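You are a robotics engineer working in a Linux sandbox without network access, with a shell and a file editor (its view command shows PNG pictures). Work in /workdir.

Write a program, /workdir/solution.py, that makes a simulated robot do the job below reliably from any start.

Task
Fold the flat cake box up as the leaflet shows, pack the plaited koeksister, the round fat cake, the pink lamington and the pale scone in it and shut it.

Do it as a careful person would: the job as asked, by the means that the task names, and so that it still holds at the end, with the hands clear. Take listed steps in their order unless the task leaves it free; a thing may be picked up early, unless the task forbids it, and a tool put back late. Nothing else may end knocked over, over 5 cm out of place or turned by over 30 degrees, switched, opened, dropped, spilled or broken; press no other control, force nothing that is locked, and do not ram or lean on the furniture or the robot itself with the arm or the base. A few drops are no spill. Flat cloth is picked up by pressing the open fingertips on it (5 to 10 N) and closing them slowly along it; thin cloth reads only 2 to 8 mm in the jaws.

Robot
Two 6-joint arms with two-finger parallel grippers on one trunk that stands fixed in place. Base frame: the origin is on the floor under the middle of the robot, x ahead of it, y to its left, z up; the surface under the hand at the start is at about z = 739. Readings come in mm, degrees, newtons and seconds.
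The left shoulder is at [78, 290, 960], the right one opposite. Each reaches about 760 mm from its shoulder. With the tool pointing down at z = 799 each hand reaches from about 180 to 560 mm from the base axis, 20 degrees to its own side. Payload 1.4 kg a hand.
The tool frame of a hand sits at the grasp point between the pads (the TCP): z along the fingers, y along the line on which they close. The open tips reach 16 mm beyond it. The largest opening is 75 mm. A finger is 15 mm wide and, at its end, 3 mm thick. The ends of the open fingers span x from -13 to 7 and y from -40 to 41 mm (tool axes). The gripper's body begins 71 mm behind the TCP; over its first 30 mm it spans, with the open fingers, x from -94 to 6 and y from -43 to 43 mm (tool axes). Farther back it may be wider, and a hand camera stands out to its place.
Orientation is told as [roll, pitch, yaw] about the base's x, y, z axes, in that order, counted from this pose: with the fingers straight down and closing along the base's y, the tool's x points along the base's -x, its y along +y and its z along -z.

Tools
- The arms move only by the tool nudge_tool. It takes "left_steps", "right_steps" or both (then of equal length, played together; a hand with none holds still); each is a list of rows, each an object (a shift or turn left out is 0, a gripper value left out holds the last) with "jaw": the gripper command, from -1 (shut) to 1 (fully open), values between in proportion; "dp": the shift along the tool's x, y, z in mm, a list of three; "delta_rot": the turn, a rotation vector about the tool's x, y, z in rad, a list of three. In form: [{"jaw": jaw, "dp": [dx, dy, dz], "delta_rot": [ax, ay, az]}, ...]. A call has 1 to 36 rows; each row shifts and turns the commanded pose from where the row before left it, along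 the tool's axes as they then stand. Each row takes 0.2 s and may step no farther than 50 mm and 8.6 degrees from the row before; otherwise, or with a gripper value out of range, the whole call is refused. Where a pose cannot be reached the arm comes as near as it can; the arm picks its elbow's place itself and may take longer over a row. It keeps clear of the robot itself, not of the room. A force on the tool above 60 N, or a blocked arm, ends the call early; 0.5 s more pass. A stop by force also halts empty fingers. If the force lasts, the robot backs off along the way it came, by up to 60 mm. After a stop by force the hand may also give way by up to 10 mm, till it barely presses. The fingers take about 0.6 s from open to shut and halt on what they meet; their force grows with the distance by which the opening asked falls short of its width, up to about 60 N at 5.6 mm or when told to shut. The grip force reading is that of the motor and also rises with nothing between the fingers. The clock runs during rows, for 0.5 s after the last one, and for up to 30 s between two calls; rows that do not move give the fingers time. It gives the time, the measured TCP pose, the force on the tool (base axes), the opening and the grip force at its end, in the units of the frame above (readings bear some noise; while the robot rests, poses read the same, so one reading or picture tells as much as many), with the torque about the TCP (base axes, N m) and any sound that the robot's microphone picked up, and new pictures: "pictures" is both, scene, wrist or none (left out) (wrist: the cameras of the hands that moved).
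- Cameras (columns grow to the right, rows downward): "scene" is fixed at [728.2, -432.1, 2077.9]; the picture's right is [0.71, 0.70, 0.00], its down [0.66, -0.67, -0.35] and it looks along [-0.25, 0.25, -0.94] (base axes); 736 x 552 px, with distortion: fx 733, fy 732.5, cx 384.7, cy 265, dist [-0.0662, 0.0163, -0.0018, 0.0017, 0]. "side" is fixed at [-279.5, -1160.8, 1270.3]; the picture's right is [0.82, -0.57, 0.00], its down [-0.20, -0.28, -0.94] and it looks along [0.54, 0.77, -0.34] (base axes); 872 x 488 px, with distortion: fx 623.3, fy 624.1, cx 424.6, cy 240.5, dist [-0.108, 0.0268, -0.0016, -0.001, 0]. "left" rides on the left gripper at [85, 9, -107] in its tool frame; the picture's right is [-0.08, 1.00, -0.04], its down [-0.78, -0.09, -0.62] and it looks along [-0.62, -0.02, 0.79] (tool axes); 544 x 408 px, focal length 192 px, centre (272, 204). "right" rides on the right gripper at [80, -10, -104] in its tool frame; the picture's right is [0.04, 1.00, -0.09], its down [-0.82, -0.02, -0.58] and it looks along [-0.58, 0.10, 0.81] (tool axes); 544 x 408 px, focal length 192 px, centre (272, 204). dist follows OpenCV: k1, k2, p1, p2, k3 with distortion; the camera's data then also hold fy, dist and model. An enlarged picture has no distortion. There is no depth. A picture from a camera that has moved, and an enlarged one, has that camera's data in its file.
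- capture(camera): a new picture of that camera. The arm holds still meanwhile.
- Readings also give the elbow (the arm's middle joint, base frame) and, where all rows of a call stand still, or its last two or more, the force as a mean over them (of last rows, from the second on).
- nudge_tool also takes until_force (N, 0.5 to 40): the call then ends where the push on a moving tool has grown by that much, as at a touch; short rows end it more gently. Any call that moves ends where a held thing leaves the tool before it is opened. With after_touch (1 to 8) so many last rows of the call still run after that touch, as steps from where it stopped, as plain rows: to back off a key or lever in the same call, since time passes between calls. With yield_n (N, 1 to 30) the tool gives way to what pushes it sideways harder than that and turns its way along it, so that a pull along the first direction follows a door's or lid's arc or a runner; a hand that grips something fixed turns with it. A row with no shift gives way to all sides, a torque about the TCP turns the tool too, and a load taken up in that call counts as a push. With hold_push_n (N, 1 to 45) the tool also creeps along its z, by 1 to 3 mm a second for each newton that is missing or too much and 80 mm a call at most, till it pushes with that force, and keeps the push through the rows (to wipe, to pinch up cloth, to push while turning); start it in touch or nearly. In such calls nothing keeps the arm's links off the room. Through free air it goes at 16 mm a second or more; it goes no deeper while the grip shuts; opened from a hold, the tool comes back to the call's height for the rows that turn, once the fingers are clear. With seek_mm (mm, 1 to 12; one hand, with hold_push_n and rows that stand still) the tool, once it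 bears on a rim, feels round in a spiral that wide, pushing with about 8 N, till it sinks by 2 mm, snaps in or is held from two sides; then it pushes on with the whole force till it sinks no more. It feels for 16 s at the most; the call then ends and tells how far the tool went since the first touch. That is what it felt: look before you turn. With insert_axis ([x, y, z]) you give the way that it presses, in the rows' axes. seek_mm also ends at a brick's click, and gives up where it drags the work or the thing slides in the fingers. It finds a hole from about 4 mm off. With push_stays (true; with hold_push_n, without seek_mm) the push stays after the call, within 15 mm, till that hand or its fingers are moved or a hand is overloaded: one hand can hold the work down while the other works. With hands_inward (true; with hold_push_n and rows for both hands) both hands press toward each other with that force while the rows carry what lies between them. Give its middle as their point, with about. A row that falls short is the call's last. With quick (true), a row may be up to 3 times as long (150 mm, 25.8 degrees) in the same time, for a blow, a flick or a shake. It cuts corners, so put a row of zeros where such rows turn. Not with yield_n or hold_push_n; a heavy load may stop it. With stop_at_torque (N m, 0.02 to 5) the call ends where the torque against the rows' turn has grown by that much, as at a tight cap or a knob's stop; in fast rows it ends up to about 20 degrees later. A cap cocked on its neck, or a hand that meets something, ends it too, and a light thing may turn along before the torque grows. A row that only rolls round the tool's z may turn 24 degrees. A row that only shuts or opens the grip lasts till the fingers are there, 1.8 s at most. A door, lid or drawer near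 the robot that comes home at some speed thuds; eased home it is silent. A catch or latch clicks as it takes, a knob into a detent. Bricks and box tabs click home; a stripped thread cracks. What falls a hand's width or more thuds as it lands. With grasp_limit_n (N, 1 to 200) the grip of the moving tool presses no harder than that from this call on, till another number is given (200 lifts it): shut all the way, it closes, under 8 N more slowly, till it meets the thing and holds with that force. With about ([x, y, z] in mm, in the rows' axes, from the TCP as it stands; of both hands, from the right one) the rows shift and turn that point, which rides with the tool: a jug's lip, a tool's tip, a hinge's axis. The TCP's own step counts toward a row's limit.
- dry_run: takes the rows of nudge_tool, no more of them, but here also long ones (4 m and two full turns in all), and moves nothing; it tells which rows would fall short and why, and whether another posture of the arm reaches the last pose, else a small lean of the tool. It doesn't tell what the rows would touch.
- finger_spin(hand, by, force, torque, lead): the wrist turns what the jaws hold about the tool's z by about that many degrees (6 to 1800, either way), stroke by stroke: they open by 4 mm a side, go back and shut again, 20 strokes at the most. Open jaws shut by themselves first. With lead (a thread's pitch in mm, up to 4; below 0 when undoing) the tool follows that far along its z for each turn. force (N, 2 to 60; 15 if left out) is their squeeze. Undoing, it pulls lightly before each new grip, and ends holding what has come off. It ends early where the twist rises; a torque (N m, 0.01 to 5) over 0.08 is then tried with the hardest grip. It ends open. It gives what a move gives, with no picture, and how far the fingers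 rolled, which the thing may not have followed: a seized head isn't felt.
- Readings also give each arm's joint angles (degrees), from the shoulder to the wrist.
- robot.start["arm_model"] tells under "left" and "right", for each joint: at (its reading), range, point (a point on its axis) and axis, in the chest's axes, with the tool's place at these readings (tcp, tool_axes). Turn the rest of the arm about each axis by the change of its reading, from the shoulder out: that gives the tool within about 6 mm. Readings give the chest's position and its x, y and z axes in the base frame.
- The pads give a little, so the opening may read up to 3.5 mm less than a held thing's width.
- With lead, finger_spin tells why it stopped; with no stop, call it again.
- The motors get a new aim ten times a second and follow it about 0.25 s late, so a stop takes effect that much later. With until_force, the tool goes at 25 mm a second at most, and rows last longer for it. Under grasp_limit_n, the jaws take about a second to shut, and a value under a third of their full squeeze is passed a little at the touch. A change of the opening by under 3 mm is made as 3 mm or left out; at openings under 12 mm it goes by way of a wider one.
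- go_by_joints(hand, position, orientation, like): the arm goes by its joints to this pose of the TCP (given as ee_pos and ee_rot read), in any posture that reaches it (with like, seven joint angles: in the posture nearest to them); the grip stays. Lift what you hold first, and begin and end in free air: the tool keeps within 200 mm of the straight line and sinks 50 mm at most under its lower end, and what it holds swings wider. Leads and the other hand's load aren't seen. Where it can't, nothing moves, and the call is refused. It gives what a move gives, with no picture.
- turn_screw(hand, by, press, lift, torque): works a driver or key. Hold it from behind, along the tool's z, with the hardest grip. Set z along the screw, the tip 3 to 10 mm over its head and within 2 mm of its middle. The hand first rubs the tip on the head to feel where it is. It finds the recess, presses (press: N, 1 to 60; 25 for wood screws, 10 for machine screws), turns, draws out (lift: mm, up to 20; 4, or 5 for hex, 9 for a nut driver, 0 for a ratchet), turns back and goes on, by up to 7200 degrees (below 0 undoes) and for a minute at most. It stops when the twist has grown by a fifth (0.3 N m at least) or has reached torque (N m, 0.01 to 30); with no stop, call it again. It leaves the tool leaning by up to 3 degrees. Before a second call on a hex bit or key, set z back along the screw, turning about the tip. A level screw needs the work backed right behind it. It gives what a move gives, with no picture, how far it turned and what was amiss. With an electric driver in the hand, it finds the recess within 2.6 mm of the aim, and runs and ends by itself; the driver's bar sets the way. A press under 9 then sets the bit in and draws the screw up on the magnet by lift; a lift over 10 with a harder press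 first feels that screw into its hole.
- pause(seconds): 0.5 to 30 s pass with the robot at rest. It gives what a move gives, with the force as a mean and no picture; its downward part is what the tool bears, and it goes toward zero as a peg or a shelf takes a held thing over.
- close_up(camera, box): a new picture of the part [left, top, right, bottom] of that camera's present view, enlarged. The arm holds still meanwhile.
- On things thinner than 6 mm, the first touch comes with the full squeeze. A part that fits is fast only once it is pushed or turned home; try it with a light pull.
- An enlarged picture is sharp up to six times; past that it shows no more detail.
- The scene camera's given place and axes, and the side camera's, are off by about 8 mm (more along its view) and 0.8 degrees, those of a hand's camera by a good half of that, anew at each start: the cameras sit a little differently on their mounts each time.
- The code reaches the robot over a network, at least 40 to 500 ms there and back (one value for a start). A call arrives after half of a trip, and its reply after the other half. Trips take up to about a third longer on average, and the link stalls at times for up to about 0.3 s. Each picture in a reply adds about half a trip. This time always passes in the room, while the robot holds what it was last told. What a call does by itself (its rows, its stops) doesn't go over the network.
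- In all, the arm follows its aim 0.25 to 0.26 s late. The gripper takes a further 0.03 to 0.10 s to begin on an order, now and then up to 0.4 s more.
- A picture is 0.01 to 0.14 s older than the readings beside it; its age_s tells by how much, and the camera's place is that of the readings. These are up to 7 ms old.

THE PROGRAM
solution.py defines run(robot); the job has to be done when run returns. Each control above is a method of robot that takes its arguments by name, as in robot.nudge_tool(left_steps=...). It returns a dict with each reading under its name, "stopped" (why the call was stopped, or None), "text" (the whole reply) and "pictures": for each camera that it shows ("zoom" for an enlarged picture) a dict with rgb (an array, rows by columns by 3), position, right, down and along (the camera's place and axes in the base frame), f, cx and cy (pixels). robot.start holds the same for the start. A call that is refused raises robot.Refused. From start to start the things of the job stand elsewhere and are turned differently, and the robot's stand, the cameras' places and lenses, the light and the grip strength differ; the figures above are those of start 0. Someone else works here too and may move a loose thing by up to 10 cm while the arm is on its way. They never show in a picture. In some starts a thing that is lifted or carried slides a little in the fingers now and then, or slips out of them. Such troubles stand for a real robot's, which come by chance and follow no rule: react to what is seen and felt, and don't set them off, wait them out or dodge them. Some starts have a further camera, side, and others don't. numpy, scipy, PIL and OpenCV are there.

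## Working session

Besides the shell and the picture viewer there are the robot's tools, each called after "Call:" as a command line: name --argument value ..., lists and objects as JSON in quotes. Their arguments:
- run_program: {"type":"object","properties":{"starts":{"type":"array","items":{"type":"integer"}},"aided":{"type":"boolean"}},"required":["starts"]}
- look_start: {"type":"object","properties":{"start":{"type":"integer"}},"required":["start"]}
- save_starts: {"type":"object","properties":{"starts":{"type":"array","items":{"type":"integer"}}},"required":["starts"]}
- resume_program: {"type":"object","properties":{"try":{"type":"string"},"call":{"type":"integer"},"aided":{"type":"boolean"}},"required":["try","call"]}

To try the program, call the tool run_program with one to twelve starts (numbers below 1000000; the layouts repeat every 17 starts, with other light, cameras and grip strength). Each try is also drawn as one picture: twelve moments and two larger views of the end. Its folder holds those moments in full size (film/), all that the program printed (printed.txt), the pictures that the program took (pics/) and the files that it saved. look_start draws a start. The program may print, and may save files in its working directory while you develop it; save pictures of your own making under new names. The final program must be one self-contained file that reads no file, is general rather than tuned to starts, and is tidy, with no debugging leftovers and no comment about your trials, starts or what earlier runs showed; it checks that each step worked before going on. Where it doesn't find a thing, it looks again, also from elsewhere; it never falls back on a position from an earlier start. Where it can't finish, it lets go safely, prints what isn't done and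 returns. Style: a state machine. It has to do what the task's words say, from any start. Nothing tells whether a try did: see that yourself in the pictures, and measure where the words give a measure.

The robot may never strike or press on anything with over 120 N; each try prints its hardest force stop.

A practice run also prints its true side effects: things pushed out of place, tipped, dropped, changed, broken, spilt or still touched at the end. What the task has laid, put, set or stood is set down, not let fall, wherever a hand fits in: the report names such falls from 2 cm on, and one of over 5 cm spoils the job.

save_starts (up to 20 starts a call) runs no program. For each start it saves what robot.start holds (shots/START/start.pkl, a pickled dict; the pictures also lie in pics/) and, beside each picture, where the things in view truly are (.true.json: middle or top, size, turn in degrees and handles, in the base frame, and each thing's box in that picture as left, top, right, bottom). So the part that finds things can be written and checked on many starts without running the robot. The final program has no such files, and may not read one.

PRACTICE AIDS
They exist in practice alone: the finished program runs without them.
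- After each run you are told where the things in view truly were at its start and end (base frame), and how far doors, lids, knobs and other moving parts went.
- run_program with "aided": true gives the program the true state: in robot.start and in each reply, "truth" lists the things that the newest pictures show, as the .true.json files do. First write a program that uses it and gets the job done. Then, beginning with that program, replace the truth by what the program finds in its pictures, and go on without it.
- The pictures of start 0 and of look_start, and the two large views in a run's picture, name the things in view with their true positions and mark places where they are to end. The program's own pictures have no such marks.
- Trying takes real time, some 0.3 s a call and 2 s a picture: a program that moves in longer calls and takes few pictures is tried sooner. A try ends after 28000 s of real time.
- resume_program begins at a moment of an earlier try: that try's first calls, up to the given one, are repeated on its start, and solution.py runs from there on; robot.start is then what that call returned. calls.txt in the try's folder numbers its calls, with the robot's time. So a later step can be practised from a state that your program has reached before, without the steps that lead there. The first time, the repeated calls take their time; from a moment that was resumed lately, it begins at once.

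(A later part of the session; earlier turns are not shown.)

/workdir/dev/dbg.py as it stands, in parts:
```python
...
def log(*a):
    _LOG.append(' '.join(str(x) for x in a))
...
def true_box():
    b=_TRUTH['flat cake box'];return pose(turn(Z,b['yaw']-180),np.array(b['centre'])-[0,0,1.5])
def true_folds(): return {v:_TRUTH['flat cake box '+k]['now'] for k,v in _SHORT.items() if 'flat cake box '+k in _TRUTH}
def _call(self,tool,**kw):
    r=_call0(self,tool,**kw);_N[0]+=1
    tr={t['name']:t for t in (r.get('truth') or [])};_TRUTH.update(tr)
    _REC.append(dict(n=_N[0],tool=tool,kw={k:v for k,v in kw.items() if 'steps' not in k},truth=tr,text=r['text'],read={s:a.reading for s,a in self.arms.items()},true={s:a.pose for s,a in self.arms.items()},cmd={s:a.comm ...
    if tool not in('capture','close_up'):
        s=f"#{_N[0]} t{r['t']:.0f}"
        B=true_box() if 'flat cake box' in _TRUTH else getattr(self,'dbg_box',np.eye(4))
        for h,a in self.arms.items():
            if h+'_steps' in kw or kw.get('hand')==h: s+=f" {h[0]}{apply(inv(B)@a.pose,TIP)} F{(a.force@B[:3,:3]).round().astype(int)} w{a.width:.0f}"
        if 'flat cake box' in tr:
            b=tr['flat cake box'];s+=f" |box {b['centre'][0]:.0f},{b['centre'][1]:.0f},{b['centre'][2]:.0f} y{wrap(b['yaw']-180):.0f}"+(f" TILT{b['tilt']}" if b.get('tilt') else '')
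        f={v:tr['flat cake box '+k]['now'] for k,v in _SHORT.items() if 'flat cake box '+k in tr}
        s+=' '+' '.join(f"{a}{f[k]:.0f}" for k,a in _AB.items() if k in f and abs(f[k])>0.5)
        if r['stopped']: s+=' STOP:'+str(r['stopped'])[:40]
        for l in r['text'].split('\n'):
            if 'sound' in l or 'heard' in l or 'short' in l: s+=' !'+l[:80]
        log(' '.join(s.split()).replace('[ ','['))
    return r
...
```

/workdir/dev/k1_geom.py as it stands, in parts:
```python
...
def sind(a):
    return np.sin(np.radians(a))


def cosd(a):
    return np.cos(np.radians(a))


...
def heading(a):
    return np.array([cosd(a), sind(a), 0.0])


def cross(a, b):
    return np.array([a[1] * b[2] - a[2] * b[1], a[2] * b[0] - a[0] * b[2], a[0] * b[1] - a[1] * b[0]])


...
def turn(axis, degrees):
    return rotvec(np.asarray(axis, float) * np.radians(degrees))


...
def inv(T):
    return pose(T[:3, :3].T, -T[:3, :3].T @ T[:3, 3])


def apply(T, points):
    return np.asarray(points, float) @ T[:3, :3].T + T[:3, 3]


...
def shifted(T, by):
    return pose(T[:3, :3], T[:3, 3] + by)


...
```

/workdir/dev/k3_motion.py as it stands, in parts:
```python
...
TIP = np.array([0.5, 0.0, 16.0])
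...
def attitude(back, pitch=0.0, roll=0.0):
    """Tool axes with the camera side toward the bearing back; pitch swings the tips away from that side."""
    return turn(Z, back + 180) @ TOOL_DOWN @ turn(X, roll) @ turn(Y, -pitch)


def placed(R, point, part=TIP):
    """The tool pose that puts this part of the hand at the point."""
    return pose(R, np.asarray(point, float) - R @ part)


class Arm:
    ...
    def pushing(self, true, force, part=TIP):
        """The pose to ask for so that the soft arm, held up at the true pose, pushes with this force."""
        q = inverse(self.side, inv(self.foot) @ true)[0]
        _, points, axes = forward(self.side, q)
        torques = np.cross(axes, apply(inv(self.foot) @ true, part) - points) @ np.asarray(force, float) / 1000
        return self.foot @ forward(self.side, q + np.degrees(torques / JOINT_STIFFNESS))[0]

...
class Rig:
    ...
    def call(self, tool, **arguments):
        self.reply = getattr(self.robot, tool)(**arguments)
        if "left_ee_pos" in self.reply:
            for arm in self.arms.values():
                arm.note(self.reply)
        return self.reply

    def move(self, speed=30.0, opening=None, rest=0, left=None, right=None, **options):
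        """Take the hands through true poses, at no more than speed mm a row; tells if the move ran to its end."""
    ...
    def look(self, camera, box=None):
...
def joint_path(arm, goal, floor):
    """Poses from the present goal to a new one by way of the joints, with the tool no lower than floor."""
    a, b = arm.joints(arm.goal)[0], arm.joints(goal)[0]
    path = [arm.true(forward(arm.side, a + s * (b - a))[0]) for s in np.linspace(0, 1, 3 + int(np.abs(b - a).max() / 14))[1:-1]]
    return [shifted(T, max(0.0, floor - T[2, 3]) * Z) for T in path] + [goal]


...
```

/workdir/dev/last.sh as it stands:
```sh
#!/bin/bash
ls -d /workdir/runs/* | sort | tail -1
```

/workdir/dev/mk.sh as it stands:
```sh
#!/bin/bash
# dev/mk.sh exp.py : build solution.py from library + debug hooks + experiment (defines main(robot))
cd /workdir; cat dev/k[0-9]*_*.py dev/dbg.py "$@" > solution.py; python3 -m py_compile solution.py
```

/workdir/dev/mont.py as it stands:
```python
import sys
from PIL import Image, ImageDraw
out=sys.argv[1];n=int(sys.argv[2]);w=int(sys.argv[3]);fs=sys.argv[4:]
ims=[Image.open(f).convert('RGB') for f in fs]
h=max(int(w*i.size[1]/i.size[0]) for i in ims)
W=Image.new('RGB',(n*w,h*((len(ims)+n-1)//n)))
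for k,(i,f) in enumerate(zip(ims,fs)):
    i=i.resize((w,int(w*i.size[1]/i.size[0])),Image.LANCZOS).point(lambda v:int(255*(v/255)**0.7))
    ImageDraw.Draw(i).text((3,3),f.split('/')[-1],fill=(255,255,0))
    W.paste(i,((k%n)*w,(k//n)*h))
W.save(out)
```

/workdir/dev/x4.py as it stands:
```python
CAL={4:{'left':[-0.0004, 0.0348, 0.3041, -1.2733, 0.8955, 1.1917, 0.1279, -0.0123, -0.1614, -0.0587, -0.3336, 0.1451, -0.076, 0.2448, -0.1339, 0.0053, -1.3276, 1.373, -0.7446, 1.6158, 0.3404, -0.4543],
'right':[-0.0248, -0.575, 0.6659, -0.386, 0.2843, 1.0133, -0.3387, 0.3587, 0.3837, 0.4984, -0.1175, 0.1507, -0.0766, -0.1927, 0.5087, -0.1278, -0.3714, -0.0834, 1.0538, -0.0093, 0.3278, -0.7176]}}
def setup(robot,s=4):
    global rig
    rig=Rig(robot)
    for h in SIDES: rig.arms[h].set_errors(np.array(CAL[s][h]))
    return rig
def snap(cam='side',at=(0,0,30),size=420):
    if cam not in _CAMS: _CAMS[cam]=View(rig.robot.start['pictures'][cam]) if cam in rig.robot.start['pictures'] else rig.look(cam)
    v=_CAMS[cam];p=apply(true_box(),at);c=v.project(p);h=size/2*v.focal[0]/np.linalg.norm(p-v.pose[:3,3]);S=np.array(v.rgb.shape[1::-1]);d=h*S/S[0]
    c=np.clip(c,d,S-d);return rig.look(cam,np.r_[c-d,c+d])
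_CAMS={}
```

```bash
cd /workdir && d=$(dev/last.sh) && cat $d/log.txt && python3 dev/mont.py pics/m.png 3 420 $(ls $d/pics/*.png | tail -9)
```

```text
#1 t1 l[-120.7 462.9 229.2] F[-5 -1 -2] w0 |box 428,-132,735 y1
[[-0. -1.  0.]
 [-1.  0.  0.]
 [ 0.  0. -1.]]
[[-78.   -0.    3. ]
 [ -8.1  -0.    6.1]]
#2 t6 r[-44.1 2. 31.8] F[-4 -2 3] w68 |box 428,-132,735 y1
#3 t8 r[-45.9 1.3 3. ] F[0 1 7] w68 |box 428,-132,735 y1
#5 t11 r[-62.2 2.6 2.3] F[0 1 10] w32 |box 434,-134,735 y1
#7 t13 r[-61.6 3.4 2.4] F[3 3 6] w13 |box 434,-133,735 y1
#9 t14 r[-58. 3.9 1.9] F[2 1 6] w0 |box 432,-133,735 y1
#11 t16 r[-58.5 4.2 2. ] F[0 -1 6] w0 |box 432,-133,735 y1
#13 t18 r[-57.9 4. 2.1] F[-1 -1 8] w0 |box 432,-133,735 y1
#15 t20 r[-57.5 4.4 2. ] F[1 -1 9] w0 |box 432,-133,735 y1
#18 t22 r[-85.8 2. 20.3] F[-27 -12 23] w73 |box 470,-125,735 y-4
#19 t28 |box 471,-125,735 y-4
Traceback (most recent call last):
  File "solution.py", line 711, in run
    try: main(robot)
         ~~~~^^^^^^^
  File "solution.py", line 749, in main
    rig.move(10,75,rest=1,right=[shifted(hand(75,-78,35),40*Z)])
    ~~~~~~~~^^^^^^^^^^^^^^^^^^^^^^^^^^^^^^^^^^^^^^^^^^^^^^^^^^^^
  File "solution.py", line 541, in move
    paths = {side: [self.arms[side].to_reading(T) for T in np.reshape(path, (-1, 4, 4))]
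                    ~~~~~~~~~~~~~~~~~~~~~~~~~~^^^
  File "solution.py", line 494, in to_reading
    raise Trouble("the %s arm can't reach %s" % (self.side, true[:3, 3].round()))
<run_path>.Trouble: the right arm can't reach [ 391. -132.  768.]
```

View /workdir/pics/m.png

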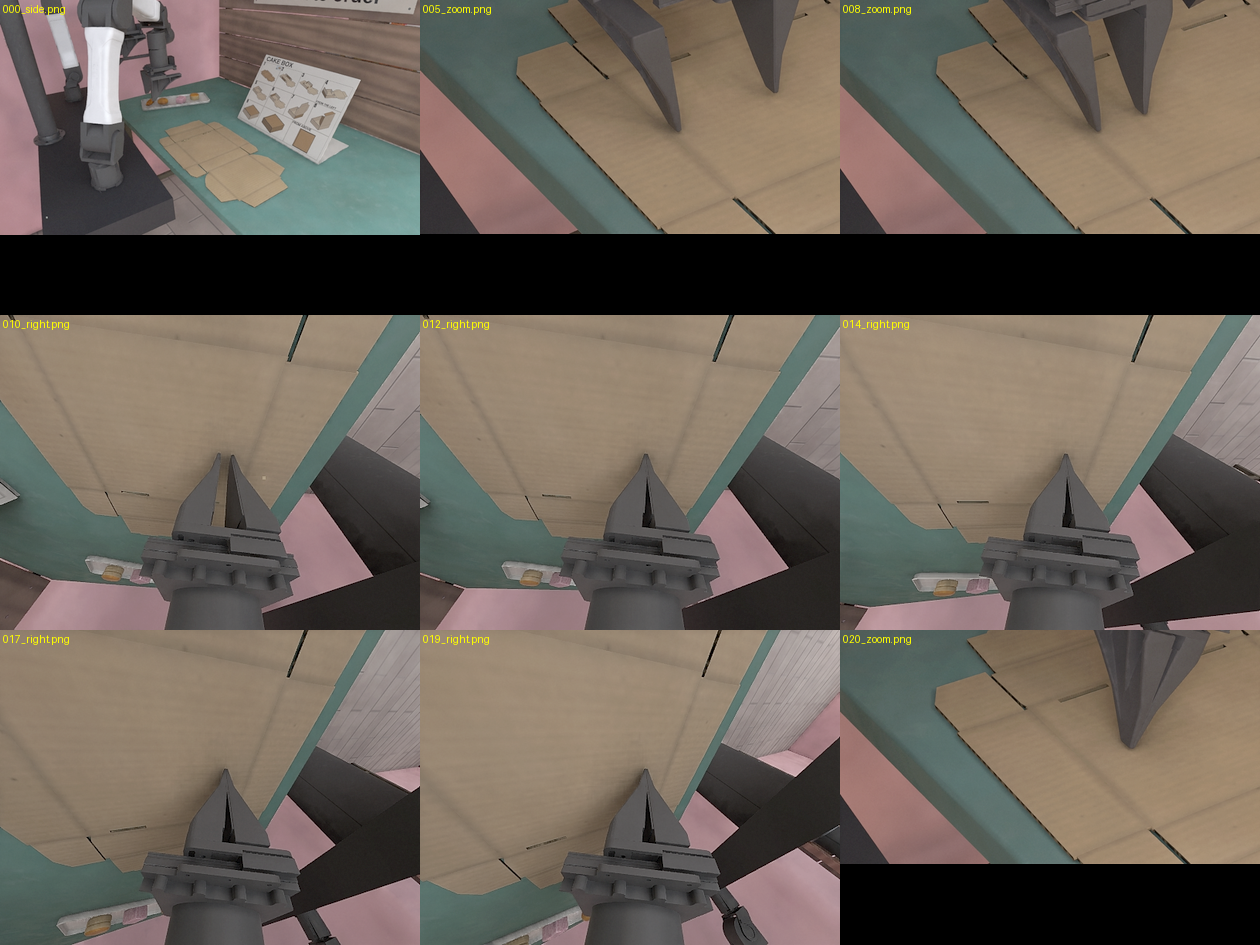

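```bash
cd /workdir && cat > dev/e6.py <<'E'
def main(robot):
    setup(robot);B=true_box()
    L,R=rig.left,rig.right
    rig.move(45,0,left=joint_path(L,placed(attitude(180),[300,330,960]),900))
    def hand(w,inner_x,ang):
        return B@placed(attitude(270,0,-ang),[inner_x,0,3],TIP-[0,w/2+1,0])
    H=hand(68,-78,-2.5)
    rig.move(45,68,right=joint_path(R,shifted(H,25*Z),800))
    rig.move(10,rest=3,right=[H,R.pushing(H,[0,0,-8])])
    snap('side',(-100,0,20),250)
    H=hand(59,-78,-2.5)
    rig.move(3,0,rest=6,right=[R.pushing(H,[0,0,-8])],grasp_limit_n=5)
    snap('side',(-100,0,20),250)
    for a in (3,8,15,25):
        H=hand(R.width,-78,a)
        rig.move(10,rest=1,right=[R.pushing(H,[0,0,-8],TIP-[0,R.width/2,0])])
        rig.look('right')
    snap('side',(-100,0,20),250)
    rig.move(10,75,rest=4,right=[R.pushing(hand(75,-78,25),[0,0,-4])])
    rig.call('pause',seconds=5)
    rig.move(10,75,rest=1,right=[shifted(hand(75,-78,15),40*Z)])
    rig.call('pause',seconds=10)
    snap('side',(-100,0,20),250)
E
dev/mk.sh dev/x4.py dev/e6.py
```

```text
(no output)
```

Call:
run_program --starts '[4]' --aided true

```text
start 4: the program ran to its end; ended at 40 s after 20 calls; force stops 0; side effects: none; picture: runs/012_start4/film.png
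truly, at the start (base frame, mm): flat cake box middle [428.0, -132.0, 735.0], turned -179.0 degrees; plaited koeksister middle [394.0, 350.0, 748.0], turned -134.0 degrees; flat cake box inside top [428.0, -134.0, 737.0], turned -179.0 degrees; round fat cake middle [446.0, 316.0, 752.0], turned 173.0 degrees; pink lamington middle [529.0, 281.0, 751.0], turned 37.0 degrees; pale scone middle [607.0, 281.0, 752.0], turned 91.0 degrees; flat cake box right front ear middle [314.0, -28.0, 735.0], turned to -0.0 degrees (shut 90.0, open 0.0); flat cake box right side middle [316.0, -135.0, 735.0], turned to 0.0 degrees (shut 90.0, open 0.0); flat cake box front wall middle [425.0, -25.0, 735.0], turned to -0.0 degrees (shut 90.0, open 0.0); flat cake box wall top middle [425.0, 4.0, 735.0], turned to -0.0 degrees (shut 90.0, open 0.0); flat cake box inner wall middle [424.0, 32.0, 735.0], turned to -0.0 degrees (shut 90.0, open 0.0); flat cake box right back ear middle [319.0, -242.0, 735.0], turned to 0.0 degrees (shut 90.0, open 0.0); flat cake box back wall middle [431.0, -239.0, 735.0], turned to -0.0 degrees (shut 90.0, open 0.0); flat cake box left front ear middle [537.0, -22.0, 735.0], turned to -0.0 degrees (shut 90.0, open 0.0); flat cake box left side middle [540.0, -129.0, 735.0], turned to 0.0 degrees (shut 90.0, open 0.0); enamel cake tray middle [509.0, 306.0, 740.0], turned -106.0 degrees
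truly, at the end (base frame, mm): flat cake box middle [432.0, -134.0, 735.0], turned -179.0 degrees; plaited koeksister middle [394.0, 350.0, 748.0], turned -134.0 degrees; flat cake box inside top [433.0, -135.0, 737.0], turned -179.0 degrees; round fat cake middle [446.0, 316.0, 752.0], turned 173.0 degrees; pink lamington middle [529.0, 281.0, 751.0], turned 37.0 degrees; pale scone middle [607.0, 281.0, 752.0], turned 91.0 degrees; flat cake box right side middle [321.0, -136.0, 739.0], turned to 7.2 degrees (shut 90.0, open 0.0); flat cake box right front ear middle [318.0, -29.0, 739.0], turned to -0.0 degrees (shut 90.0, open 0.0); flat cake box right back ear middle [323.0, -243.0, 739.0], turned to 0.0 degrees (shut 90.0, open 0.0); flat cake box front wall middle [430.0, -27.0, 735.0], turned to 0.0 degrees (shut 90.0, open 0.0); flat cake box back wall middle [435.0, -241.0, 735.0], turned to -0.0 degrees (shut 90.0, open 0.0); flat cake box wall top middle [429.0, 2.0, 735.0], turned to 0.0 degrees (shut 90.0, open 0.0); flat cake box inner wall middle [429.0, 31.0, 735.0], turned to 0.0 degrees (shut 90.0, open 0.0); flat cake box right lid wing middle [336.0, -349.0, 735.0], turned to 0.0 degrees (shut 90.0, open 0.0); flat cake box left side middle [545.0, -131.0, 735.0], turned to 0.0 degrees (shut 90.0, open 0.0); flat cake box lid middle [437.0, -343.0, 735.0], turned to 0.0 degrees (shut 90.0, open 0.0)
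truly, parts that move: flat cake box right front ear turns from 90 (shut) to 0 (open) degrees: -0 at the start, -0 to -0 on the way, -0 at the end; flat cake box right side turns from 90 (shut) to 0 (open) degrees: 0 at the start, 0 to 19.4 on the way, 7.2 at the end; flat cake box front wall turns from 90 (shut) to 0 (open) degrees: -0 at the start, -0 to -0 on the way, 0 at the end; flat cake box wall top turns from 90 (shut) to 0 (open) degrees: -0 at the start, -0 to -0 on the way, 0 at the end; flat cake box inner wall turns from 90 (shut) to 0 (open) degrees: -0 at the start, -0 to -0 on the way, 0 at the end; flat cake box right back ear turns from 90 (shut) to 0 (open) degrees: 0 at the start, 0 to 0 on the way, 0 at the end; flat cake box back wall turns from 90 (shut) to 0 (open) degrees: -0 at the start, -0 to -0 on the way, -0 at the end; flat cake box left front ear turns from 90 (shut) to 0 (open) degrees: -0 at the start, -0 to -0 on the way, -0 at the end
```

```bash
cd /workdir && d=$(dev/last.sh) && cat $d/log.txt && python3 dev/mont.py pics/m.png 4 320 $(ls $d/pics/*.png | tail -8)
```

```text
#1 t1 l[-120.7 462.9 229.2] F[-5 -1 -2] w0 |box 428,-132,735 y1
#2 t6 r[-112.9 2.4 28.6] F[-1 1 2] w68 |box 428,-132,735 y1
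#3 t8 r[-115. 1. 0.5] F[1 2 8] w68 |box 428,-132,735 y1
#5 t11 r[-110.5 3. 0.8] F[-2 0 8] w52 |box 427,-132,735 y2 nS1
#7 t12 r[-110.3 2.7 4. ] F[-1 2 6] w52 |box 427,-132,735 y2 nS7
#9 t14 r[-109.7 3.1 5.9] F[-2 1 8] w52 |box 427,-132,735 y2 nS12
#11 t16 r[-108.7 2.8 9.1] F[-3 0 7] w52 |box 427,-132,735 y2 nS19
#13 t18 r[-108.2 2. 11.5] F[-5 -2 7] w38 |box 431,-132,735 y1 nS8
#16 t21 r[-123.8 1. 20.7] F[2 2 4] w74 |box 431,-133,735 y1 nS7
#17 t26 |box 431,-133,735 y1 nS7
#18 t28 r[-118.8 1.4 52.6] F[-3 -3 0] w75 |box 432,-134,735 y1 nS7
#19 t39 |box 432,-134,735 y1 nS7
```

View /workdir/pics/m.png

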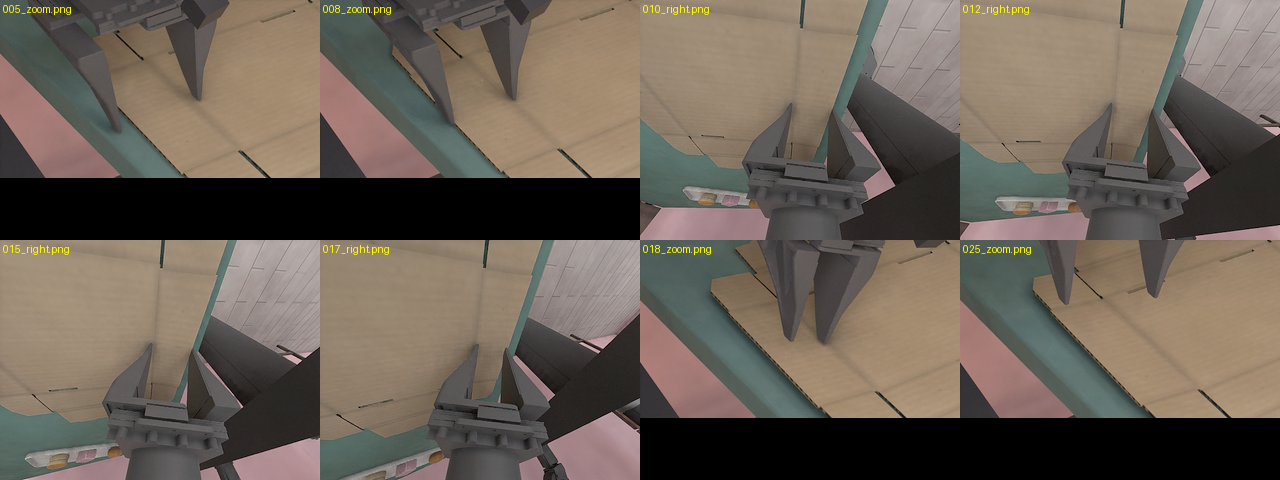

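```bash
cd /workdir
cat > dev/e7.py <<'E'
def main(robot):
    setup(robot);B=true_box()
    L,R=rig.left,rig.right
    def P(p,back,pitch=0,roll=0,part=TIP): return B@placed(attitude(back,pitch,roll),p,part)
    rig.move(45,0,left=joint_path(L,placed(attitude(180),[300,330,960]),900))
    def hand(w,inner_x,ang):
        return B@placed(attitude(270,0,-ang),[inner_x,-30,3],TIP-[0,w/2+1,0])
    H=hand(68,-78,-2.5)
    rig.move(45,68,right=joint_path(R,shifted(H,25*Z),800))
    HL=P([55,55,3],100,35)
    rig.move(45,0,left=joint_path(L,shifted(HL,30*Z),790))
    rig.move(10,rest=3,left=[HL,L.pushing(HL,[0,0,-10])])
    rig.move(10,rest=3,right=[H,R.pushing(H,[0,0,-8])])
    H=hand(59,-78,-2.5)
    rig.move(3,0,rest=6,right=[R.pushing(H,[0,0,-8])],grasp_limit_n=5)
    ix=-137.2+R.width+1
    for a in (3,8,14):
        H=hand(R.width,ix,a)
        rig.move(10,rest=1,right=[R.pushing(H,[0,0,-8],TIP-[0,R.width/2,0])])
    rig.move(10,62,rest=3,right=[R.pushing(hand(62,ix,14),[0,0,-2])],grasp_limit_n=200)
    rig.move(10,rest=1,right=[shifted(hand(62,ix,14),50*Z)])
    roll=20
    def Q(x,z): return P([-x,-30,z],260,0,roll)
    rig.move(20,0,right=[Q(150,50),Q(150,4)])
    for a in (20,30,45,60,75,90,105,120,135,150,170):
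        arc=[Q(86.5+42*cosd(b)+4*sind(b),max(3,1.5+42*sind(b)-4*cosd(b)-2*sind(b))) for b in np.arange(10,a+1,5)]
        rig.move(8,rest=2,right=[Q(145,2.5),Q(133,2.5)]+arc)
        rig.move(15,rest=1,right=arc[::-3]+[Q(148,6)])
        if a in (90,120): rig.call('pause',seconds=15)
    rig.call('pause',seconds=30)
    snap('side',(-100,0,20),350)
E
dev/mk.sh dev/x4.py dev/e7.py
```

```text
(no output)
```

Call:
run_program --starts '[4]' --aided true

```text
start 4: the program ran to its end; ended at 176 s after 39 calls; force stops 0; side effects: cake box is still touched; picture: runs/013_start4/film.png
truly, at the start (base frame, mm): flat cake box middle [428.0, -132.0, 735.0], turned -179.0 degrees; plaited koeksister middle [394.0, 350.0, 748.0], turned -134.0 degrees; flat cake box inside top [428.0, -134.0, 737.0], turned -179.0 degrees; round fat cake middle [446.0, 316.0, 752.0], turned 173.0 degrees; pink lamington middle [529.0, 281.0, 751.0], turned 37.0 degrees; pale scone middle [607.0, 281.0, 752.0], turned 91.0 degrees; flat cake box right front ear middle [314.0, -28.0, 735.0], turned to -0.0 degrees (shut 90.0, open 0.0); flat cake box right side middle [316.0, -135.0, 735.0], turned to 0.0 degrees (shut 90.0, open 0.0); flat cake box front wall middle [425.0, -25.0, 735.0], turned to -0.0 degrees (shut 90.0, open 0.0); flat cake box wall top middle [425.0, 4.0, 735.0], turned to -0.0 degrees (shut 90.0, open 0.0); flat cake box inner wall middle [424.0, 32.0, 735.0], turned to -0.0 degrees (shut 90.0, open 0.0); flat cake box right back ear middle [319.0, -242.0, 735.0], turned to 0.0 degrees (shut 90.0, open 0.0); flat cake box back wall middle [431.0, -239.0, 735.0], turned to -0.0 degrees (shut 90.0, open 0.0); flat cake box left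 front ear middle [537.0, -22.0, 735.0], turned to -0.0 degrees (shut 90.0, open 0.0); flat cake box left side middle [540.0, -129.0, 735.0], turned to 0.0 degrees (shut 90.0, open 0.0); enamel cake tray middle [509.0, 306.0, 740.0], turned -106.0 degrees
truly, at the end (base frame, mm): flat cake box middle [435.0, -138.0, 735.0], turned -174.0 degrees; plaited koeksister middle [394.0, 350.0, 748.0], turned -134.0 degrees; flat cake box inside top [435.0, -140.0, 737.0], turned -174.0 degrees; round fat cake middle [446.0, 316.0, 752.0], turned 173.0 degrees; pink lamington middle [529.0, 281.0, 751.0], turned 37.0 degrees; pale scone middle [607.0, 281.0, 752.0], turned 91.0 degrees; flat cake box right side middle [324.0, -151.0, 737.0], turned to 4.3 degrees (shut 90.0, open 0.0); flat cake box front wall middle [423.0, -32.0, 735.0], turned to 0.0 degrees (shut 90.0, open 0.0); flat cake box left front ear middle [535.0, -19.0, 735.0], turned to 0.0 degrees (shut 90.0, open 0.0); flat cake box left side middle [547.0, -126.0, 735.0], turned to 0.0 degrees (shut 90.0, open 0.0); flat cake box wall top middle [420.0, -3.0, 735.0], turned to -0.0 degrees (shut 90.0, open 0.0); flat cake box right back ear middle [336.0, -257.0, 737.0], turned to 0.0 degrees (shut 90.0, open 0.0); flat cake box inner wall middle [417.0, 25.0, 735.0], turned to -0.0 degrees (shut 90.0, open 0.0); flat cake box right front ear middle [312.0, -44.0, 737.0], turned to 0.0 degrees (shut 90.0, open 0.0); flat cake box left back ear middle [558.0, -232.0, 735.0], turned to 0.0 degrees (shut 90.0, open 0.0); flat cake box back wall middle [447.0, -245.0, 735.0], turned to -0.0 degrees (shut 90.0, open 0.0)
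truly, parts that move: flat cake box right front ear turns from 90 (shut) to 0 (open) degrees: -0 at the start, -0 to -0 on the way, 0 at the end; flat cake box right side turns from 90 (shut) to 0 (open) degrees: 0 at the start, 0 to 17.4 on the way, 4.3 at the end; flat cake box front wall turns from 90 (shut) to 0 (open) degrees: -0 at the start, -0 to -0 on the way, 0 at the end; flat cake box wall top turns from 90 (shut) to 0 (open) degrees: -0 at the start, -0 to -0 on the way, -0 at the end; flat cake box inner wall turns from 90 (shut) to 0 (open) degrees: -0 at the start, -0 to -0 on the way, -0 at the end; flat cake box right back ear turns from 90 (shut) to 0 (open) degrees: 0 at the start, 0 to 0 on the way, 0 at the end; flat cake box back wall turns from 90 (shut) to 0 (open) degrees: -0 at the start, -0 to -0 on the way, -0 at the end; flat cake box left front ear turns from 90 (shut) to 0 (open) degrees: -0 at the start, -0 to -0 on the way, 0 at the end
```

```bash
cd /workdir && d=$(dev/last.sh) && cat $d/log.txt
```

```text
#1 t1 l[-120.3 462.8 229. ] F[-3 -1 -1] w0 |box 428,-132,735 y1
#2 t5 r[-112.7 -28. 28.8] F[-1 1 2] w68 |box 428,-132,735 y1
#3 t9 l[56.6 60.1 34.5] F[-5 3 1] w0 |box 428,-132,735 y1
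#4 t13 l[55.7 57.1 2.6] F[3 0 12] w0 |box 428,-132,735 y1
#5 t15 r[-115.2 -30.1 0.6] F[-1 -1 8] w68 |box 428,-132,735 y1
#6 t17 r[-110.2 -29.5 0.6] F[-1 0 7] w54 |box 428,-132,735 y1
#7 t19 r[-110.7 -29.9 3.2] F[-2 -1 5] w54 |box 428,-132,735 y1 nS6
#8 t20 r[-110.5 -29.9 5.8] F[-2 -2 6] w54 |box 428,-132,735 y1 nS11
#9 t21 r[-109.6 -29.9 8.4] F[-2 0 6] w53 |box 428,-132,735 y1 nS17
#10 t23 r[-113.6 -30. 10.7] F[0 1 3] w62 |box 428,-132,735 y1 nS2
#11 t25 r[-115.1 -30.5 58.7] F[1 0 -1] w62 |box 428,-132,735 y1 nS2
#12 t28 r[-149.6 -28.9 4.8] F[0 -1 2] w0 |box 428,-132,735 y1 nS2
#13 t30 r[-139.3 -30.2 5.5] F[-2 0 -2] w0 |box 429,-133,735 y2 nS4
#14 t31 r[-150.4 -27.2 4.4] F[1 1 -1] w0 |box 429,-133,735 y2 nS4
#15 t34 r[-130.9 -20.7 15.3] F[0 0 -1] w0 |box 431,-135,735 y3 nS4
#16 t36 r[-153.7 -23.1 4. ] F[2 0 -2] w0 |box 431,-135,735 y3 nS4
#17 t39 r[-126.3 -20.3 23.9] F[-1 1 -3] w0 |box 432,-135,735 y4 nS4
#18 t41 r[-153.6 -19.7 4.1] F[2 1 -1] w0 |box 432,-135,735 y4 nS4
#19 t45 r[-118.2 -19.2 31.5] F[0 2 -1] w0 |box 432,-136,735 y4 nS4
#20 t47 r[-152.9 -19.7 4.1] F[2 0 -2] w0 |box 432,-136,735 y4 nS4
#21 t52 r[-107.6 -18.4 37.7] F[-1 0 0] w0 |box 433,-136,735 y5 nS4
#22 t54 r[-153.9 -16.4 4.2] F[2 3 -2] w0 |box 433,-136,735 y5 nS4
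#23 t59 r[-96.1 -18.4 41.7] F[-1 -1 1] w0 |box 433,-137,735 y5 nS4
#24 t62 r[-154.2 -15.6 3.5] F[1 1 -1] w0 |box 433,-137,735 y5 nS4
#25 t78 |box 433,-137,735 y5 nS4
#26 t84 r[-85.3 -18. 42. ] F[-2 -1 0] w0 |box 434,-137,735 y6 nS4
#27 t86 r[-154.6 -13.3 3.5] F[1 1 -2] w0 |box 434,-137,735 y6 nS4
#28 t93 r[-76.4 -17.3 38.3] F[-2 -1 0] w0 |box 435,-138,735 y6 nS4
#29 t96 r[-155.1 -12.8 3.7] F[2 0 -1] w0 |box 435,-138,735 y6 nS4
#30 t111 |box 435,-138,735 y6 nS4
#31 t118 r[-68.4 -18.8 32.7] F[-2 -1 0] w0 |box 435,-138,735 y6 nS4
#32 t121 r[-154.6 -11.4 2.1] F[2 0 -2] w0 |box 435,-138,735 y6 nS4
#33 t129 r[-60.1 -19.4 25.7] F[-2 0 2] w0 |box 435,-138,735 y6 nS4
#34 t132 r[-153.5 -10.8 3.7] F[1 0 -1] w0 |box 435,-138,735 y6 nS4
#35 t140 r[-52.7 -19.7 12. ] F[-1 0 1] w0 |box 435,-138,735 y6 nS4
#36 t142 r[-52.7 -19.7 12.1] F[-1 0 1] w0 |box 435,-138,735 y6 nS4
#37 t145 r[-153.9 -11.5 3.4] F[1 -1 0] w0 |box 435,-138,735 y6 nS4
#38 t176 |box 435,-138,735 y6 nS4
```

```bash
cd /workdir && cat > dev/e7.py <<'E'
def pinch(arm,B,hinge,out,b,back,limit,top,speed,push=10,a=12,pitch=0):
    o=heading(out);ax=cross(o,Z);R0=attitude(back,pitch);sg=np.sign(R0[:,1]@o);hinge=np.array([*hinge,3.0])
    def hand(w,a,ang): return B@placed(turn(ax,ang)@R0,hinge-a*o,TIP-[0,sg*w/2,0])
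    def mv(sp,op,path,**k): rig.move(sp,op,**{arm.side:path},**k)
    w=b+a+8
    H=hand(w,a,-2.3)
    mv(45,w,joint_path(arm,shifted(H,25*Z),800),grasp_limit_n=200)
    mv(10,w,[H,arm.pushing(H,[0,0,-push])],rest=2)
    mv(3,0,[arm.pushing(hand(b+a,a,-2.3),[0,0,-push])],rest=4,grasp_limit_n=limit)
    w=arm.width;a=w-b
    mv(speed,0,[arm.pushing(hand(w,a,t),[0,0,-push],TIP-[0,sg*w/2,0]) for t in np.linspace(-2.3,top,5)[1:]])
    mv(10,w+8,[arm.pushing(hand(w+8,a,top),[0,0,-1])],rest=2,grasp_limit_n=200)
    mv(20,w+8,[shifted(hand(w+8,a,top/2),50*Z)])
def main(robot):
    setup(robot);B=true_box()
    L,R=rig.left,rig.right
    def P(p,back,pitch=0,roll=0,part=TIP): return B@placed(attitude(back,pitch,roll),p,part)
    rig.move(45,0,left=joint_path(L,placed(attitude(180),[300,330,960]),900))
    pinch(R,true_box(),(86.5,-30),0,50.7,270,5,30,20)
    pinch(R,true_box(),(82.3,-220),0,42.2,90,8,30,20)
    pinch(R,true_box(),(-82.3,-220),180,42.2,90,12,26,20)
    pinch(R,true_box(),(0,-284.6),270,41.9,180,3,30,20)
    pinch(R,true_box(),(-86.5,-30),180,50.7,270,8,28,20)
    B=true_box()
    HL=P([45,45,3],100,30)
    rig.move(45,70,left=joint_path(L,shifted(HL,50*Z),820))
    rig.move(10,rest=3,left=[HL,L.pushing(HL,[0,0,-14])])
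    roll=20
    def Q(x,z): return P([-x,-30,z],260,0,roll)
    rig.move(20,0,right=[Q(150,50),Q(150,4)])
    for a in (45,60,75,90,105,120,135,150,170):
        arc=[Q(86.5+42*cosd(b)+4*sind(b),max(3,1.5+42*sind(b)-4*cosd(b)-2*sind(b))) for b in np.arange(10,a+1,5)]
        rig.move(8,rest=2,right=[Q(145,2.5),Q(133,2.5)]+arc)
        rig.move(15,rest=1,right=arc[::-3]+[Q(148,6)])
        if a in (90,120): rig.call('pause',seconds=15)
    rig.call('pause',seconds=30)
    snap('side',(-100,0,20),350)
E
dev/mk.sh dev/x4.py dev/e7.py
```

```text
(no output)
```

Call:
run_program --starts '[4]' --aided true

```text
start 4: the program ran to its end; ended at 75 s after 32 calls; force stops 0; side effects: none; picture: runs/014_start4/film.png
truly, at the start (base frame, mm): flat cake box middle [428.0, -132.0, 735.0], turned -179.0 degrees; plaited koeksister middle [394.0, 350.0, 748.0], turned -134.0 degrees; flat cake box inside top [428.0, -134.0, 737.0], turned -179.0 degrees; round fat cake middle [446.0, 316.0, 752.0], turned 173.0 degrees; pink lamington middle [529.0, 281.0, 751.0], turned 37.0 degrees; pale scone middle [607.0, 281.0, 752.0], turned 91.0 degrees; flat cake box right front ear middle [314.0, -28.0, 735.0], turned to -0.0 degrees (shut 90.0, open 0.0); flat cake box right side middle [316.0, -135.0, 735.0], turned to 0.0 degrees (shut 90.0, open 0.0); flat cake box front wall middle [425.0, -25.0, 735.0], turned to -0.0 degrees (shut 90.0, open 0.0); flat cake box wall top middle [425.0, 4.0, 735.0], turned to -0.0 degrees (shut 90.0, open 0.0); flat cake box inner wall middle [424.0, 32.0, 735.0], turned to -0.0 degrees (shut 90.0, open 0.0); flat cake box right back ear middle [319.0, -242.0, 735.0], turned to 0.0 degrees (shut 90.0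, open 0.0); flat cake box back wall middle [431.0, -239.0, 735.0], turned to -0.0 degrees (shut 90.0, open 0.0); flat cake box left front ear middle [537.0, -22.0, 735.0], turned to -0.0 degrees (shut 90.0, open 0.0); flat cake box left side middle [540.0, -129.0, 735.0], turned to 0.0 degrees (shut 90.0, open 0.0); enamel cake tray middle [509.0, 306.0, 740.0], turned -106.0 degrees
truly, at the end (base frame, mm): flat cake box middle [426.0, -133.0, 735.0], turned -178.0 degrees; plaited koeksister middle [394.0, 350.0, 748.0], turned -134.0 degrees; flat cake box inside top [426.0, -135.0, 737.0], turned -178.0 degrees; round fat cake middle [446.0, 316.0, 752.0], turned 173.0 degrees; pink lamington middle [529.0, 281.0, 751.0], turned 37.0 degrees; pale scone middle [607.0, 281.0, 752.0], turned 91.0 degrees; flat cake box right side middle [314.0, -137.0, 738.0], turned to 6.8 degrees (shut 90.0, open 0.0); flat cake box left front ear middle [535.0, -23.0, 737.0], turned to 0.0 degrees (shut 90.0, open 0.0); flat cake box right back ear middle [317.0, -243.0, 738.0], turned to 0.0 degrees (shut 90.0, open 0.0); flat cake box front wall middle [423.0, -26.0, 735.0], turned to 0.0 degrees (shut 90.0, open 0.0); flat cake box wall top middle [422.0, 3.0, 735.0], turned to 0.0 degrees (shut 90.0, open 0.0); flat cake box inner wall middle [421.0, 31.0, 735.0], turned to 0.0 degrees (shut 90.0, open 0.0); flat cake box left side middle [538.0, -130.0, 737.0], turned to 3.9 degrees (shut 90.0, open 0.0); flat cake box back wall middle [429.0, -241.0, 735.0], turned to -0.0 degrees (shut 90.0, open 0.0); flat cake box right front ear middle [311.0, -29.0, 738.0], turned to 0.0 degrees (shut 90.0, open 0.0); flat cake box right lid wing middle [331.0, -349.0, 740.0],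 turned to 12.2 degrees (shut 90.0, open 0.0)
truly, parts that move: flat cake box right front ear turns from 90 (shut) to 0 (open) degrees: -0 at the start, -0 to -0 on the way, 0 at the end; flat cake box right side turns from 90 (shut) to 0 (open) degrees: 0 at the start, 0 to 6.8 on the way, 6.8 at the end; flat cake box front wall turns from 90 (shut) to 0 (open) degrees: -0 at the start, -0 to 0.1 on the way, 0 at the end; flat cake box wall top turns from 90 (shut) to 0 (open) degrees: -0 at the start, -0 to -0 on the way, 0 at the end; flat cake box inner wall turns from 90 (shut) to 0 (open) degrees: -0 at the start, -0 to -0 on the way, 0 at the end; flat cake box right back ear turns from 90 (shut) to 0 (open) degrees: 0 at the start, 0 to 0 on the way, 0 at the end; flat cake box back wall turns from 90 (shut) to 0 (open) degrees: -0 at the start, -0 to -0 on the way, -0 at the end; flat cake box left front ear turns from 90 (shut) to 0 (open) degrees: -0 at the start, -0 to -0 on the way, 0 at the end
0*Z),820))
    ~~~~~~~~^^^^^^^^^^^^^^^^^^^^^^^^^^^^^^^^^^^^^^^^^^^^^^^
  File "solution.py", line 564, in move
    raise Trouble(short[0])
<run_path>.Trouble: left hand out of reach, approached as far as the arm can: row 14 (row 14: the arm would meet the other arm; short by 5.0 mm and 1.0 degrees)
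```

```bash
cd /workdir && d=$(dev/last.sh) && cat $d/log.txt
```

```text
#1 t1 l[-120.1 462.6 228.9] F[-4 1 -2] w0 |box 428,-132,735 y1
#2 t6 r[109.3 -28.2 29.8] F[-17 -5 2] w71 |box 428,-132,735 y1
#3 t9 r[106.6 -28.3 -0.4] F[-4 0 10] w71 |box 428,-132,735 y1
#4 t10 r[105.6 -28.2 -0.3] F[0 2 9] w63 |box 429,-132,735 y1
#5 t13 r[91.9 -28.2 12.8] F[-1 -2 11] w44 |box 431,-132,735 y1 fS4
#6 t15 r[104.1 -29.7 22.1] F[-1 0 0] w70 |box 430,-132,735 y1 fS4
#7 t16 r[105.8 -28.4 64.9] F[-5 -2 -1] w70 |box 430,-132,735 y1 fS4
#8 t22 r[101.6 -220.4 28.7] F[-12 3 0] w63 |box 430,-132,735 y1 fS4
#9 t25 r[100.2 -222. -0.3] F[-1 1 9] w63 |box 430,-132,735 y1 fS4
#10 t27 r[96.7 -221.5 0.2] F[4 -1 10] w55 |box 431,-132,735 y1 fS4
#11 t28 r[89.8 -222.2 12.8] F[1 1 10] w44 |box 430,-132,735 y1 fS4 fW10
#12 t31 r[98.5 -220.4 20.2] F[-2 1 0] w63 |box 430,-132,735 y1 fS4 fW10
#13 t32 r[99.3 -222.1 62.5] F[-10 2 1] w63 |box 430,-132,735 y1 fS4 fW10
#14 t34 r[-101.4 -217.8 26.2] F[4 -1 0] w63 |box 430,-132,735 y1 fS4 fW10
#15 t36 r[-102.9 -220.5 0.7] F[-2 1 8] w63 |box 430,-132,735 y1 fS4 fW10
#16 t38 r[-99.9 -219.5 0.7] F[-2 0 10] w55 |box 430,-132,735 y1 fS4 fW10
#17 t40 r[-98.2 -218.2 11.6] F[-3 0 7] w39 |box 431,-132,735 y2 fS4 nW12 fW10
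#18 t42 r[-104.8 -219.3 18.2] F[0 0 1] w62 |box 431,-132,735 y1 fS4 nW12 fW10
#19 t43 r[-105.6 -218.9 58.1] F[6 0 -1] w63 |box 431,-132,735 y2 fS4 nW12 fW10
#20 t47 r[-1.5 -303.6 27.6] F[-5 2 1] w63 |box 431,-132,735 y2 fS4 nW12 fW10
#21 t50 r[0.9 -303.6 0.2] F[-1 0 9] w62 |box 431,-132,735 y2 fS4 nW12 fW10
#22 t52 r[1.4 -301.1 0.2] F[2 -1 10] w60 |box 431,-133,735 y2 fS4 nW12 fW10
#23 t54 r[5.5 -284.3 9.5] F[3 1 7] w24 |box 431,-137,735 y1 fS4 nW12 fW10
#24 t56 r[6.1 -300.4 22.2] F[2 -1 0] w68 |box 431,-136,735 y1 fS4 nW12 fW10
#25 t58 r[4.2 -297.4 57.7] F[-4 1 -1] w68 |box 431,-134,735 y1 fS4 nW12 fW10
#26 t61 r[-107.6 -32. 25.7] F[5 2 -2] w71 |box 431,-134,735 y1 fS4 nW12
#27 t63 r[-110.3 -29.8 0.5] F[1 1 8] w71 |box 431,-134,735 y1 fS4 nW12
#28 t65 r[-105.5 -30.9 0.1] F[-1 0 9] w63 |box 429,-134,735 y1 fS4 nW12
#29 t68 r[-92.9 -29.6 11.4] F[-1 0 8] w38 |box 426,-133,735 y2 nS7 fS4 nW12
#30 t70 r[-107.1 -29.4 21.4] F[3 2 1] w70 |box 426,-133,735 y2 nS7 fS4 nW12
#31 t71 r[-105. -30.5 58.6] F[5 2 0] w70 |box 426,-133,735 y2 nS7 fS4 nW12
#32 t74 l[61.8 93.8 71.5] F[-9 10 -1] w70 |box 426,-133,735 y2 nS7 fS4 nW12 !left hand out of reach, approached as far as the arm can: row 14 (row 14: the ar
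Traceback (most recent call last):
  File "solution.py", line 711, in run
    try: main(robot)
         ~~~~^^^^^^^
  File "solution.py", line 751, in main
    rig.move(45,70,left=joint_path(L,shifted(HL,50*Z),820))
    ~~~~~~~~^^^^^^^^^^^^^^^^^^^^^^^^^^^^^^^^^^^^^^^^^^^^^^^
  File "solution.py", line 564, in move
    raise Trouble(short[0])
<run_path>.Trouble: left hand out of reach, approached as far as the arm can: row 14 (row 14: the arm would meet the other arm; short by 5.0 mm and 1.0 degrees)
```

```bash
cd /workdir && python3 - <<'E'
s=open('dev/dbg.py').read()
s=s.replace("w{a.width:.0f}\"","w{a.width:.1f} g{r[h+'_grasp_force']:.0f}\"")
open('dev/dbg.py','w').write(s)
E
cat > dev/e7.py <<'E'
def pinch(arm,B,hinge,out,b,back,limit,top,speed,push=10,a=12,pitch=0):
    o=heading(out);ax=cross(o,Z);R0=attitude(back,pitch);sg=np.sign(R0[:,1]@o);hinge=np.array([*hinge,3.0])
    def hand(w,a,ang): return B@placed(turn(ax,ang)@R0,hinge-a*o,TIP-[0,sg*w/2,0])
    def mv(sp,op,path,**k): rig.move(sp,op,**{arm.side:path},**k)
    w=b+a+8
    H=hand(w,a,-2.3)
    mv(45,w,joint_path(arm,shifted(H,25*Z),800),grasp_limit_n=200)
    mv(10,w,[H,arm.pushing(H,[0,0,-push])],rest=2)
    for k in range(5):
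        w=arm.width
        mv(3,0,[arm.pushing(hand(b+a,a,-2.3),[0,0,-push])],rest=3,grasp_limit_n=limit)
        if w-arm.width<0.3: break
    w=arm.width;a=w-b
    for t in list(np.arange(10,top+1,3)):
        mv(speed,0,[arm.pushing(hand(w,a,t),[0,0,-push],TIP-[0,sg*w/2,0])])
        T=inv(true_box())@arm.pose;p=apply(T,[TIP-[0,sg*arm.width/2,0],TIP+[0,sg*arm.width/2,0]])-hinge+[0,0,1.5]
        log('   in',round(p[0]@o,1),p[0,2].round(1),'out r',np.hypot(p[1]@o,p[1,2]).round(1),'ang',np.degrees(np.arctan2(p[1,2],p[1]@o)).round(1))
        if arm.width<b-4: break
    mv(10,w+8,[arm.pushing(hand(w+8,a,t),[0,0,-1])],rest=2,grasp_limit_n=200)
    mv(20,w+8,[shifted(hand(w+8,a,t/2),50*Z)])
def main(robot):
    setup(robot);B=true_box()
    L,R=rig.left,rig.right
    def P(p,back,pitch=0,roll=0,part=TIP): return B@placed(attitude(back,pitch,roll),p,part)
    rig.move(45,0,left=joint_path(L,placed(attitude(180),[300,330,960]),900))
    pinch(R,true_box(),(82.3,-220),0,42.2,90,10,40,20,14)
    pinch(R,true_box(),(-86.5,-30),180,50.7,270,8,28,20)
    B=true_box()
    roll=20
    def Q(x,z): return P([-x,-30,z],260,0,roll)
    rig.move(20,0,right=[Q(150,50),Q(150,4)])
    HL=P([55,55,3],100,35)
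    rig.move(45,70,left=joint_path(L,shifted(HL,50*Z),820))
    rig.move(10,rest=3,left=[HL,L.pushing(HL,[0,0,-14])])
    for a in (45,60,75,90,105,120,135,150,170):
        arc=[Q(86.5+42*cosd(b)+4*sind(b),max(3,1.5+42*sind(b)-4*cosd(b)-2*sind(b))) for b in np.arange(10,a+1,5)]
        rig.move(8,rest=2,right=[Q(145,1),Q(133,1)]+arc)
        rig.move(15,rest=1,right=arc[::-3]+[Q(148,6)])
        if a in (90,120): rig.call('pause',seconds=15)
        if true_folds()['near side']<8: break
    rig.call('pause',seconds=30)
    snap('side',(-100,0,20),350)
E
dev/mk.sh dev/x4.py dev/e7.py
```

```text
(no output)
```

Call:
run_program --starts '[4]' --aided true

```text
start 4: the program ran to its end; ended at 84 s after 24 calls; force stops 0; side effects: cake box is still touched; cake box left side is still touched; picture: runs/015_start4/film.png
truly, at the start (base frame, mm): flat cake box middle [428.0, -132.0, 735.0], turned -179.0 degrees; plaited koeksister middle [394.0, 350.0, 748.0], turned -134.0 degrees; flat cake box inside top [428.0, -134.0, 737.0], turned -179.0 degrees; round fat cake middle [446.0, 316.0, 752.0], turned 173.0 degrees; pink lamington middle [529.0, 281.0, 751.0], turned 37.0 degrees; pale scone middle [607.0, 281.0, 752.0], turned 91.0 degrees; flat cake box right front ear middle [314.0, -28.0, 735.0], turned to -0.0 degrees (shut 90.0, open 0.0); flat cake box right side middle [316.0, -135.0, 735.0], turned to 0.0 degrees (shut 90.0, open 0.0); flat cake box front wall middle [425.0, -25.0, 735.0], turned to -0.0 degrees (shut 90.0, open 0.0); flat cake box wall top middle [425.0, 4.0, 735.0], turned to -0.0 degrees (shut 90.0, open 0.0); flat cake box inner wall middle [424.0, 32.0, 735.0], turned to -0.0 degrees (shut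 90.0, open 0.0); flat cake box right back ear middle [319.0, -242.0, 735.0], turned to 0.0 degrees (shut 90.0, open 0.0); flat cake box back wall middle [431.0, -239.0, 735.0], turned to -0.0 degrees (shut 90.0, open 0.0); flat cake box left front ear middle [537.0, -22.0, 735.0], turned to -0.0 degrees (shut 90.0, open 0.0); flat cake box left side middle [540.0, -129.0, 735.0], turned to 0.0 degrees (shut 90.0, open 0.0); enamel cake tray middle [509.0, 306.0, 740.0], turned -106.0 degrees
truly, at the end (base frame, mm): flat cake box middle [425.0, -131.0, 735.0], turned -180.0 degrees; plaited koeksister middle [394.0, 350.0, 748.0], turned -134.0 degrees; flat cake box inside top [425.0, -133.0, 737.0], turned -180.0 degrees; round fat cake middle [446.0, 316.0, 752.0], turned 173.0 degrees; pink lamington middle [529.0, 281.0, 751.0], turned 37.0 degrees; pale scone middle [607.0, 281.0, 752.0], turned 91.0 degrees; flat cake box right side middle [313.0, -132.0, 736.0], turned to 1.5 degrees (shut 90.0, open 0.0); flat cake box front wall middle [425.0, -24.0, 735.0], turned to 0.0 degrees (shut 90.0, open 0.0); flat cake box left front ear middle [537.0, -24.0, 735.0], turned to 0.0 degrees (shut 90.0, open 0.0); flat cake box right back ear middle [313.0, -238.0, 736.0], turned to 0.1 degrees (shut 90.0, open 0.0); flat cake box left side middle [537.0, -131.0, 735.0], turned to -0.0 degrees (shut 90.0, open 0.0); flat cake box wall top middle [425.0, 5.0, 735.0], turned to 0.0 degrees (shut 90.0, open 0.0); flat cake box inner wall middle [425.0, 33.0, 735.0], turned to 0.0 degrees (shut 90.0, open 0.0); flat cake box right front ear middle [313.0, -24.0, 736.0], turned to 0.0 degrees (shut 90.0, open 0.0); flat cake box back wall middle [425.0, -239.0, 735.0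], turned to -0.0 degrees (shut 90.0, open 0.0); flat cake box left back ear middle [537.0, -238.0, 735.0], turned to 0.0 degrees (shut 90.0, open 0.0)
truly, parts that move: flat cake box right front ear turns from 90 (shut) to 0 (open) degrees: -0 at the start, -0 to -0 on the way, 0 at the end; flat cake box right side turns from 90 (shut) to 0 (open) degrees: 0 at the start, 0 to 1.5 on the way, 1.5 at the end; flat cake box front wall turns from 90 (shut) to 0 (open) degrees: -0 at the start, -0 to -0 on the way, 0 at the end; flat cake box wall top turns from 90 (shut) to 0 (open) degrees: -0 at the start, -0 to -0 on the way, 0 at the end; flat cake box inner wall turns from 90 (shut) to 0 (open) degrees: -0 at the start, -0 to -0 on the way, 0 at the end; flat cake box right back ear turns from 90 (shut) to 0 (open) degrees: 0 at the start, 0 to 0.1 on the way, 0.1 at the end; flat cake box back wall turns from 90 (shut) to 0 (open) degrees: -0 at the start, -0.1 to -0 on the way, -0 at the end; flat cake box left front ear turns from 90 (shut) to 0 (open) degrees: -0 at the start, -0 to -0 on the way, 0 at the end
```

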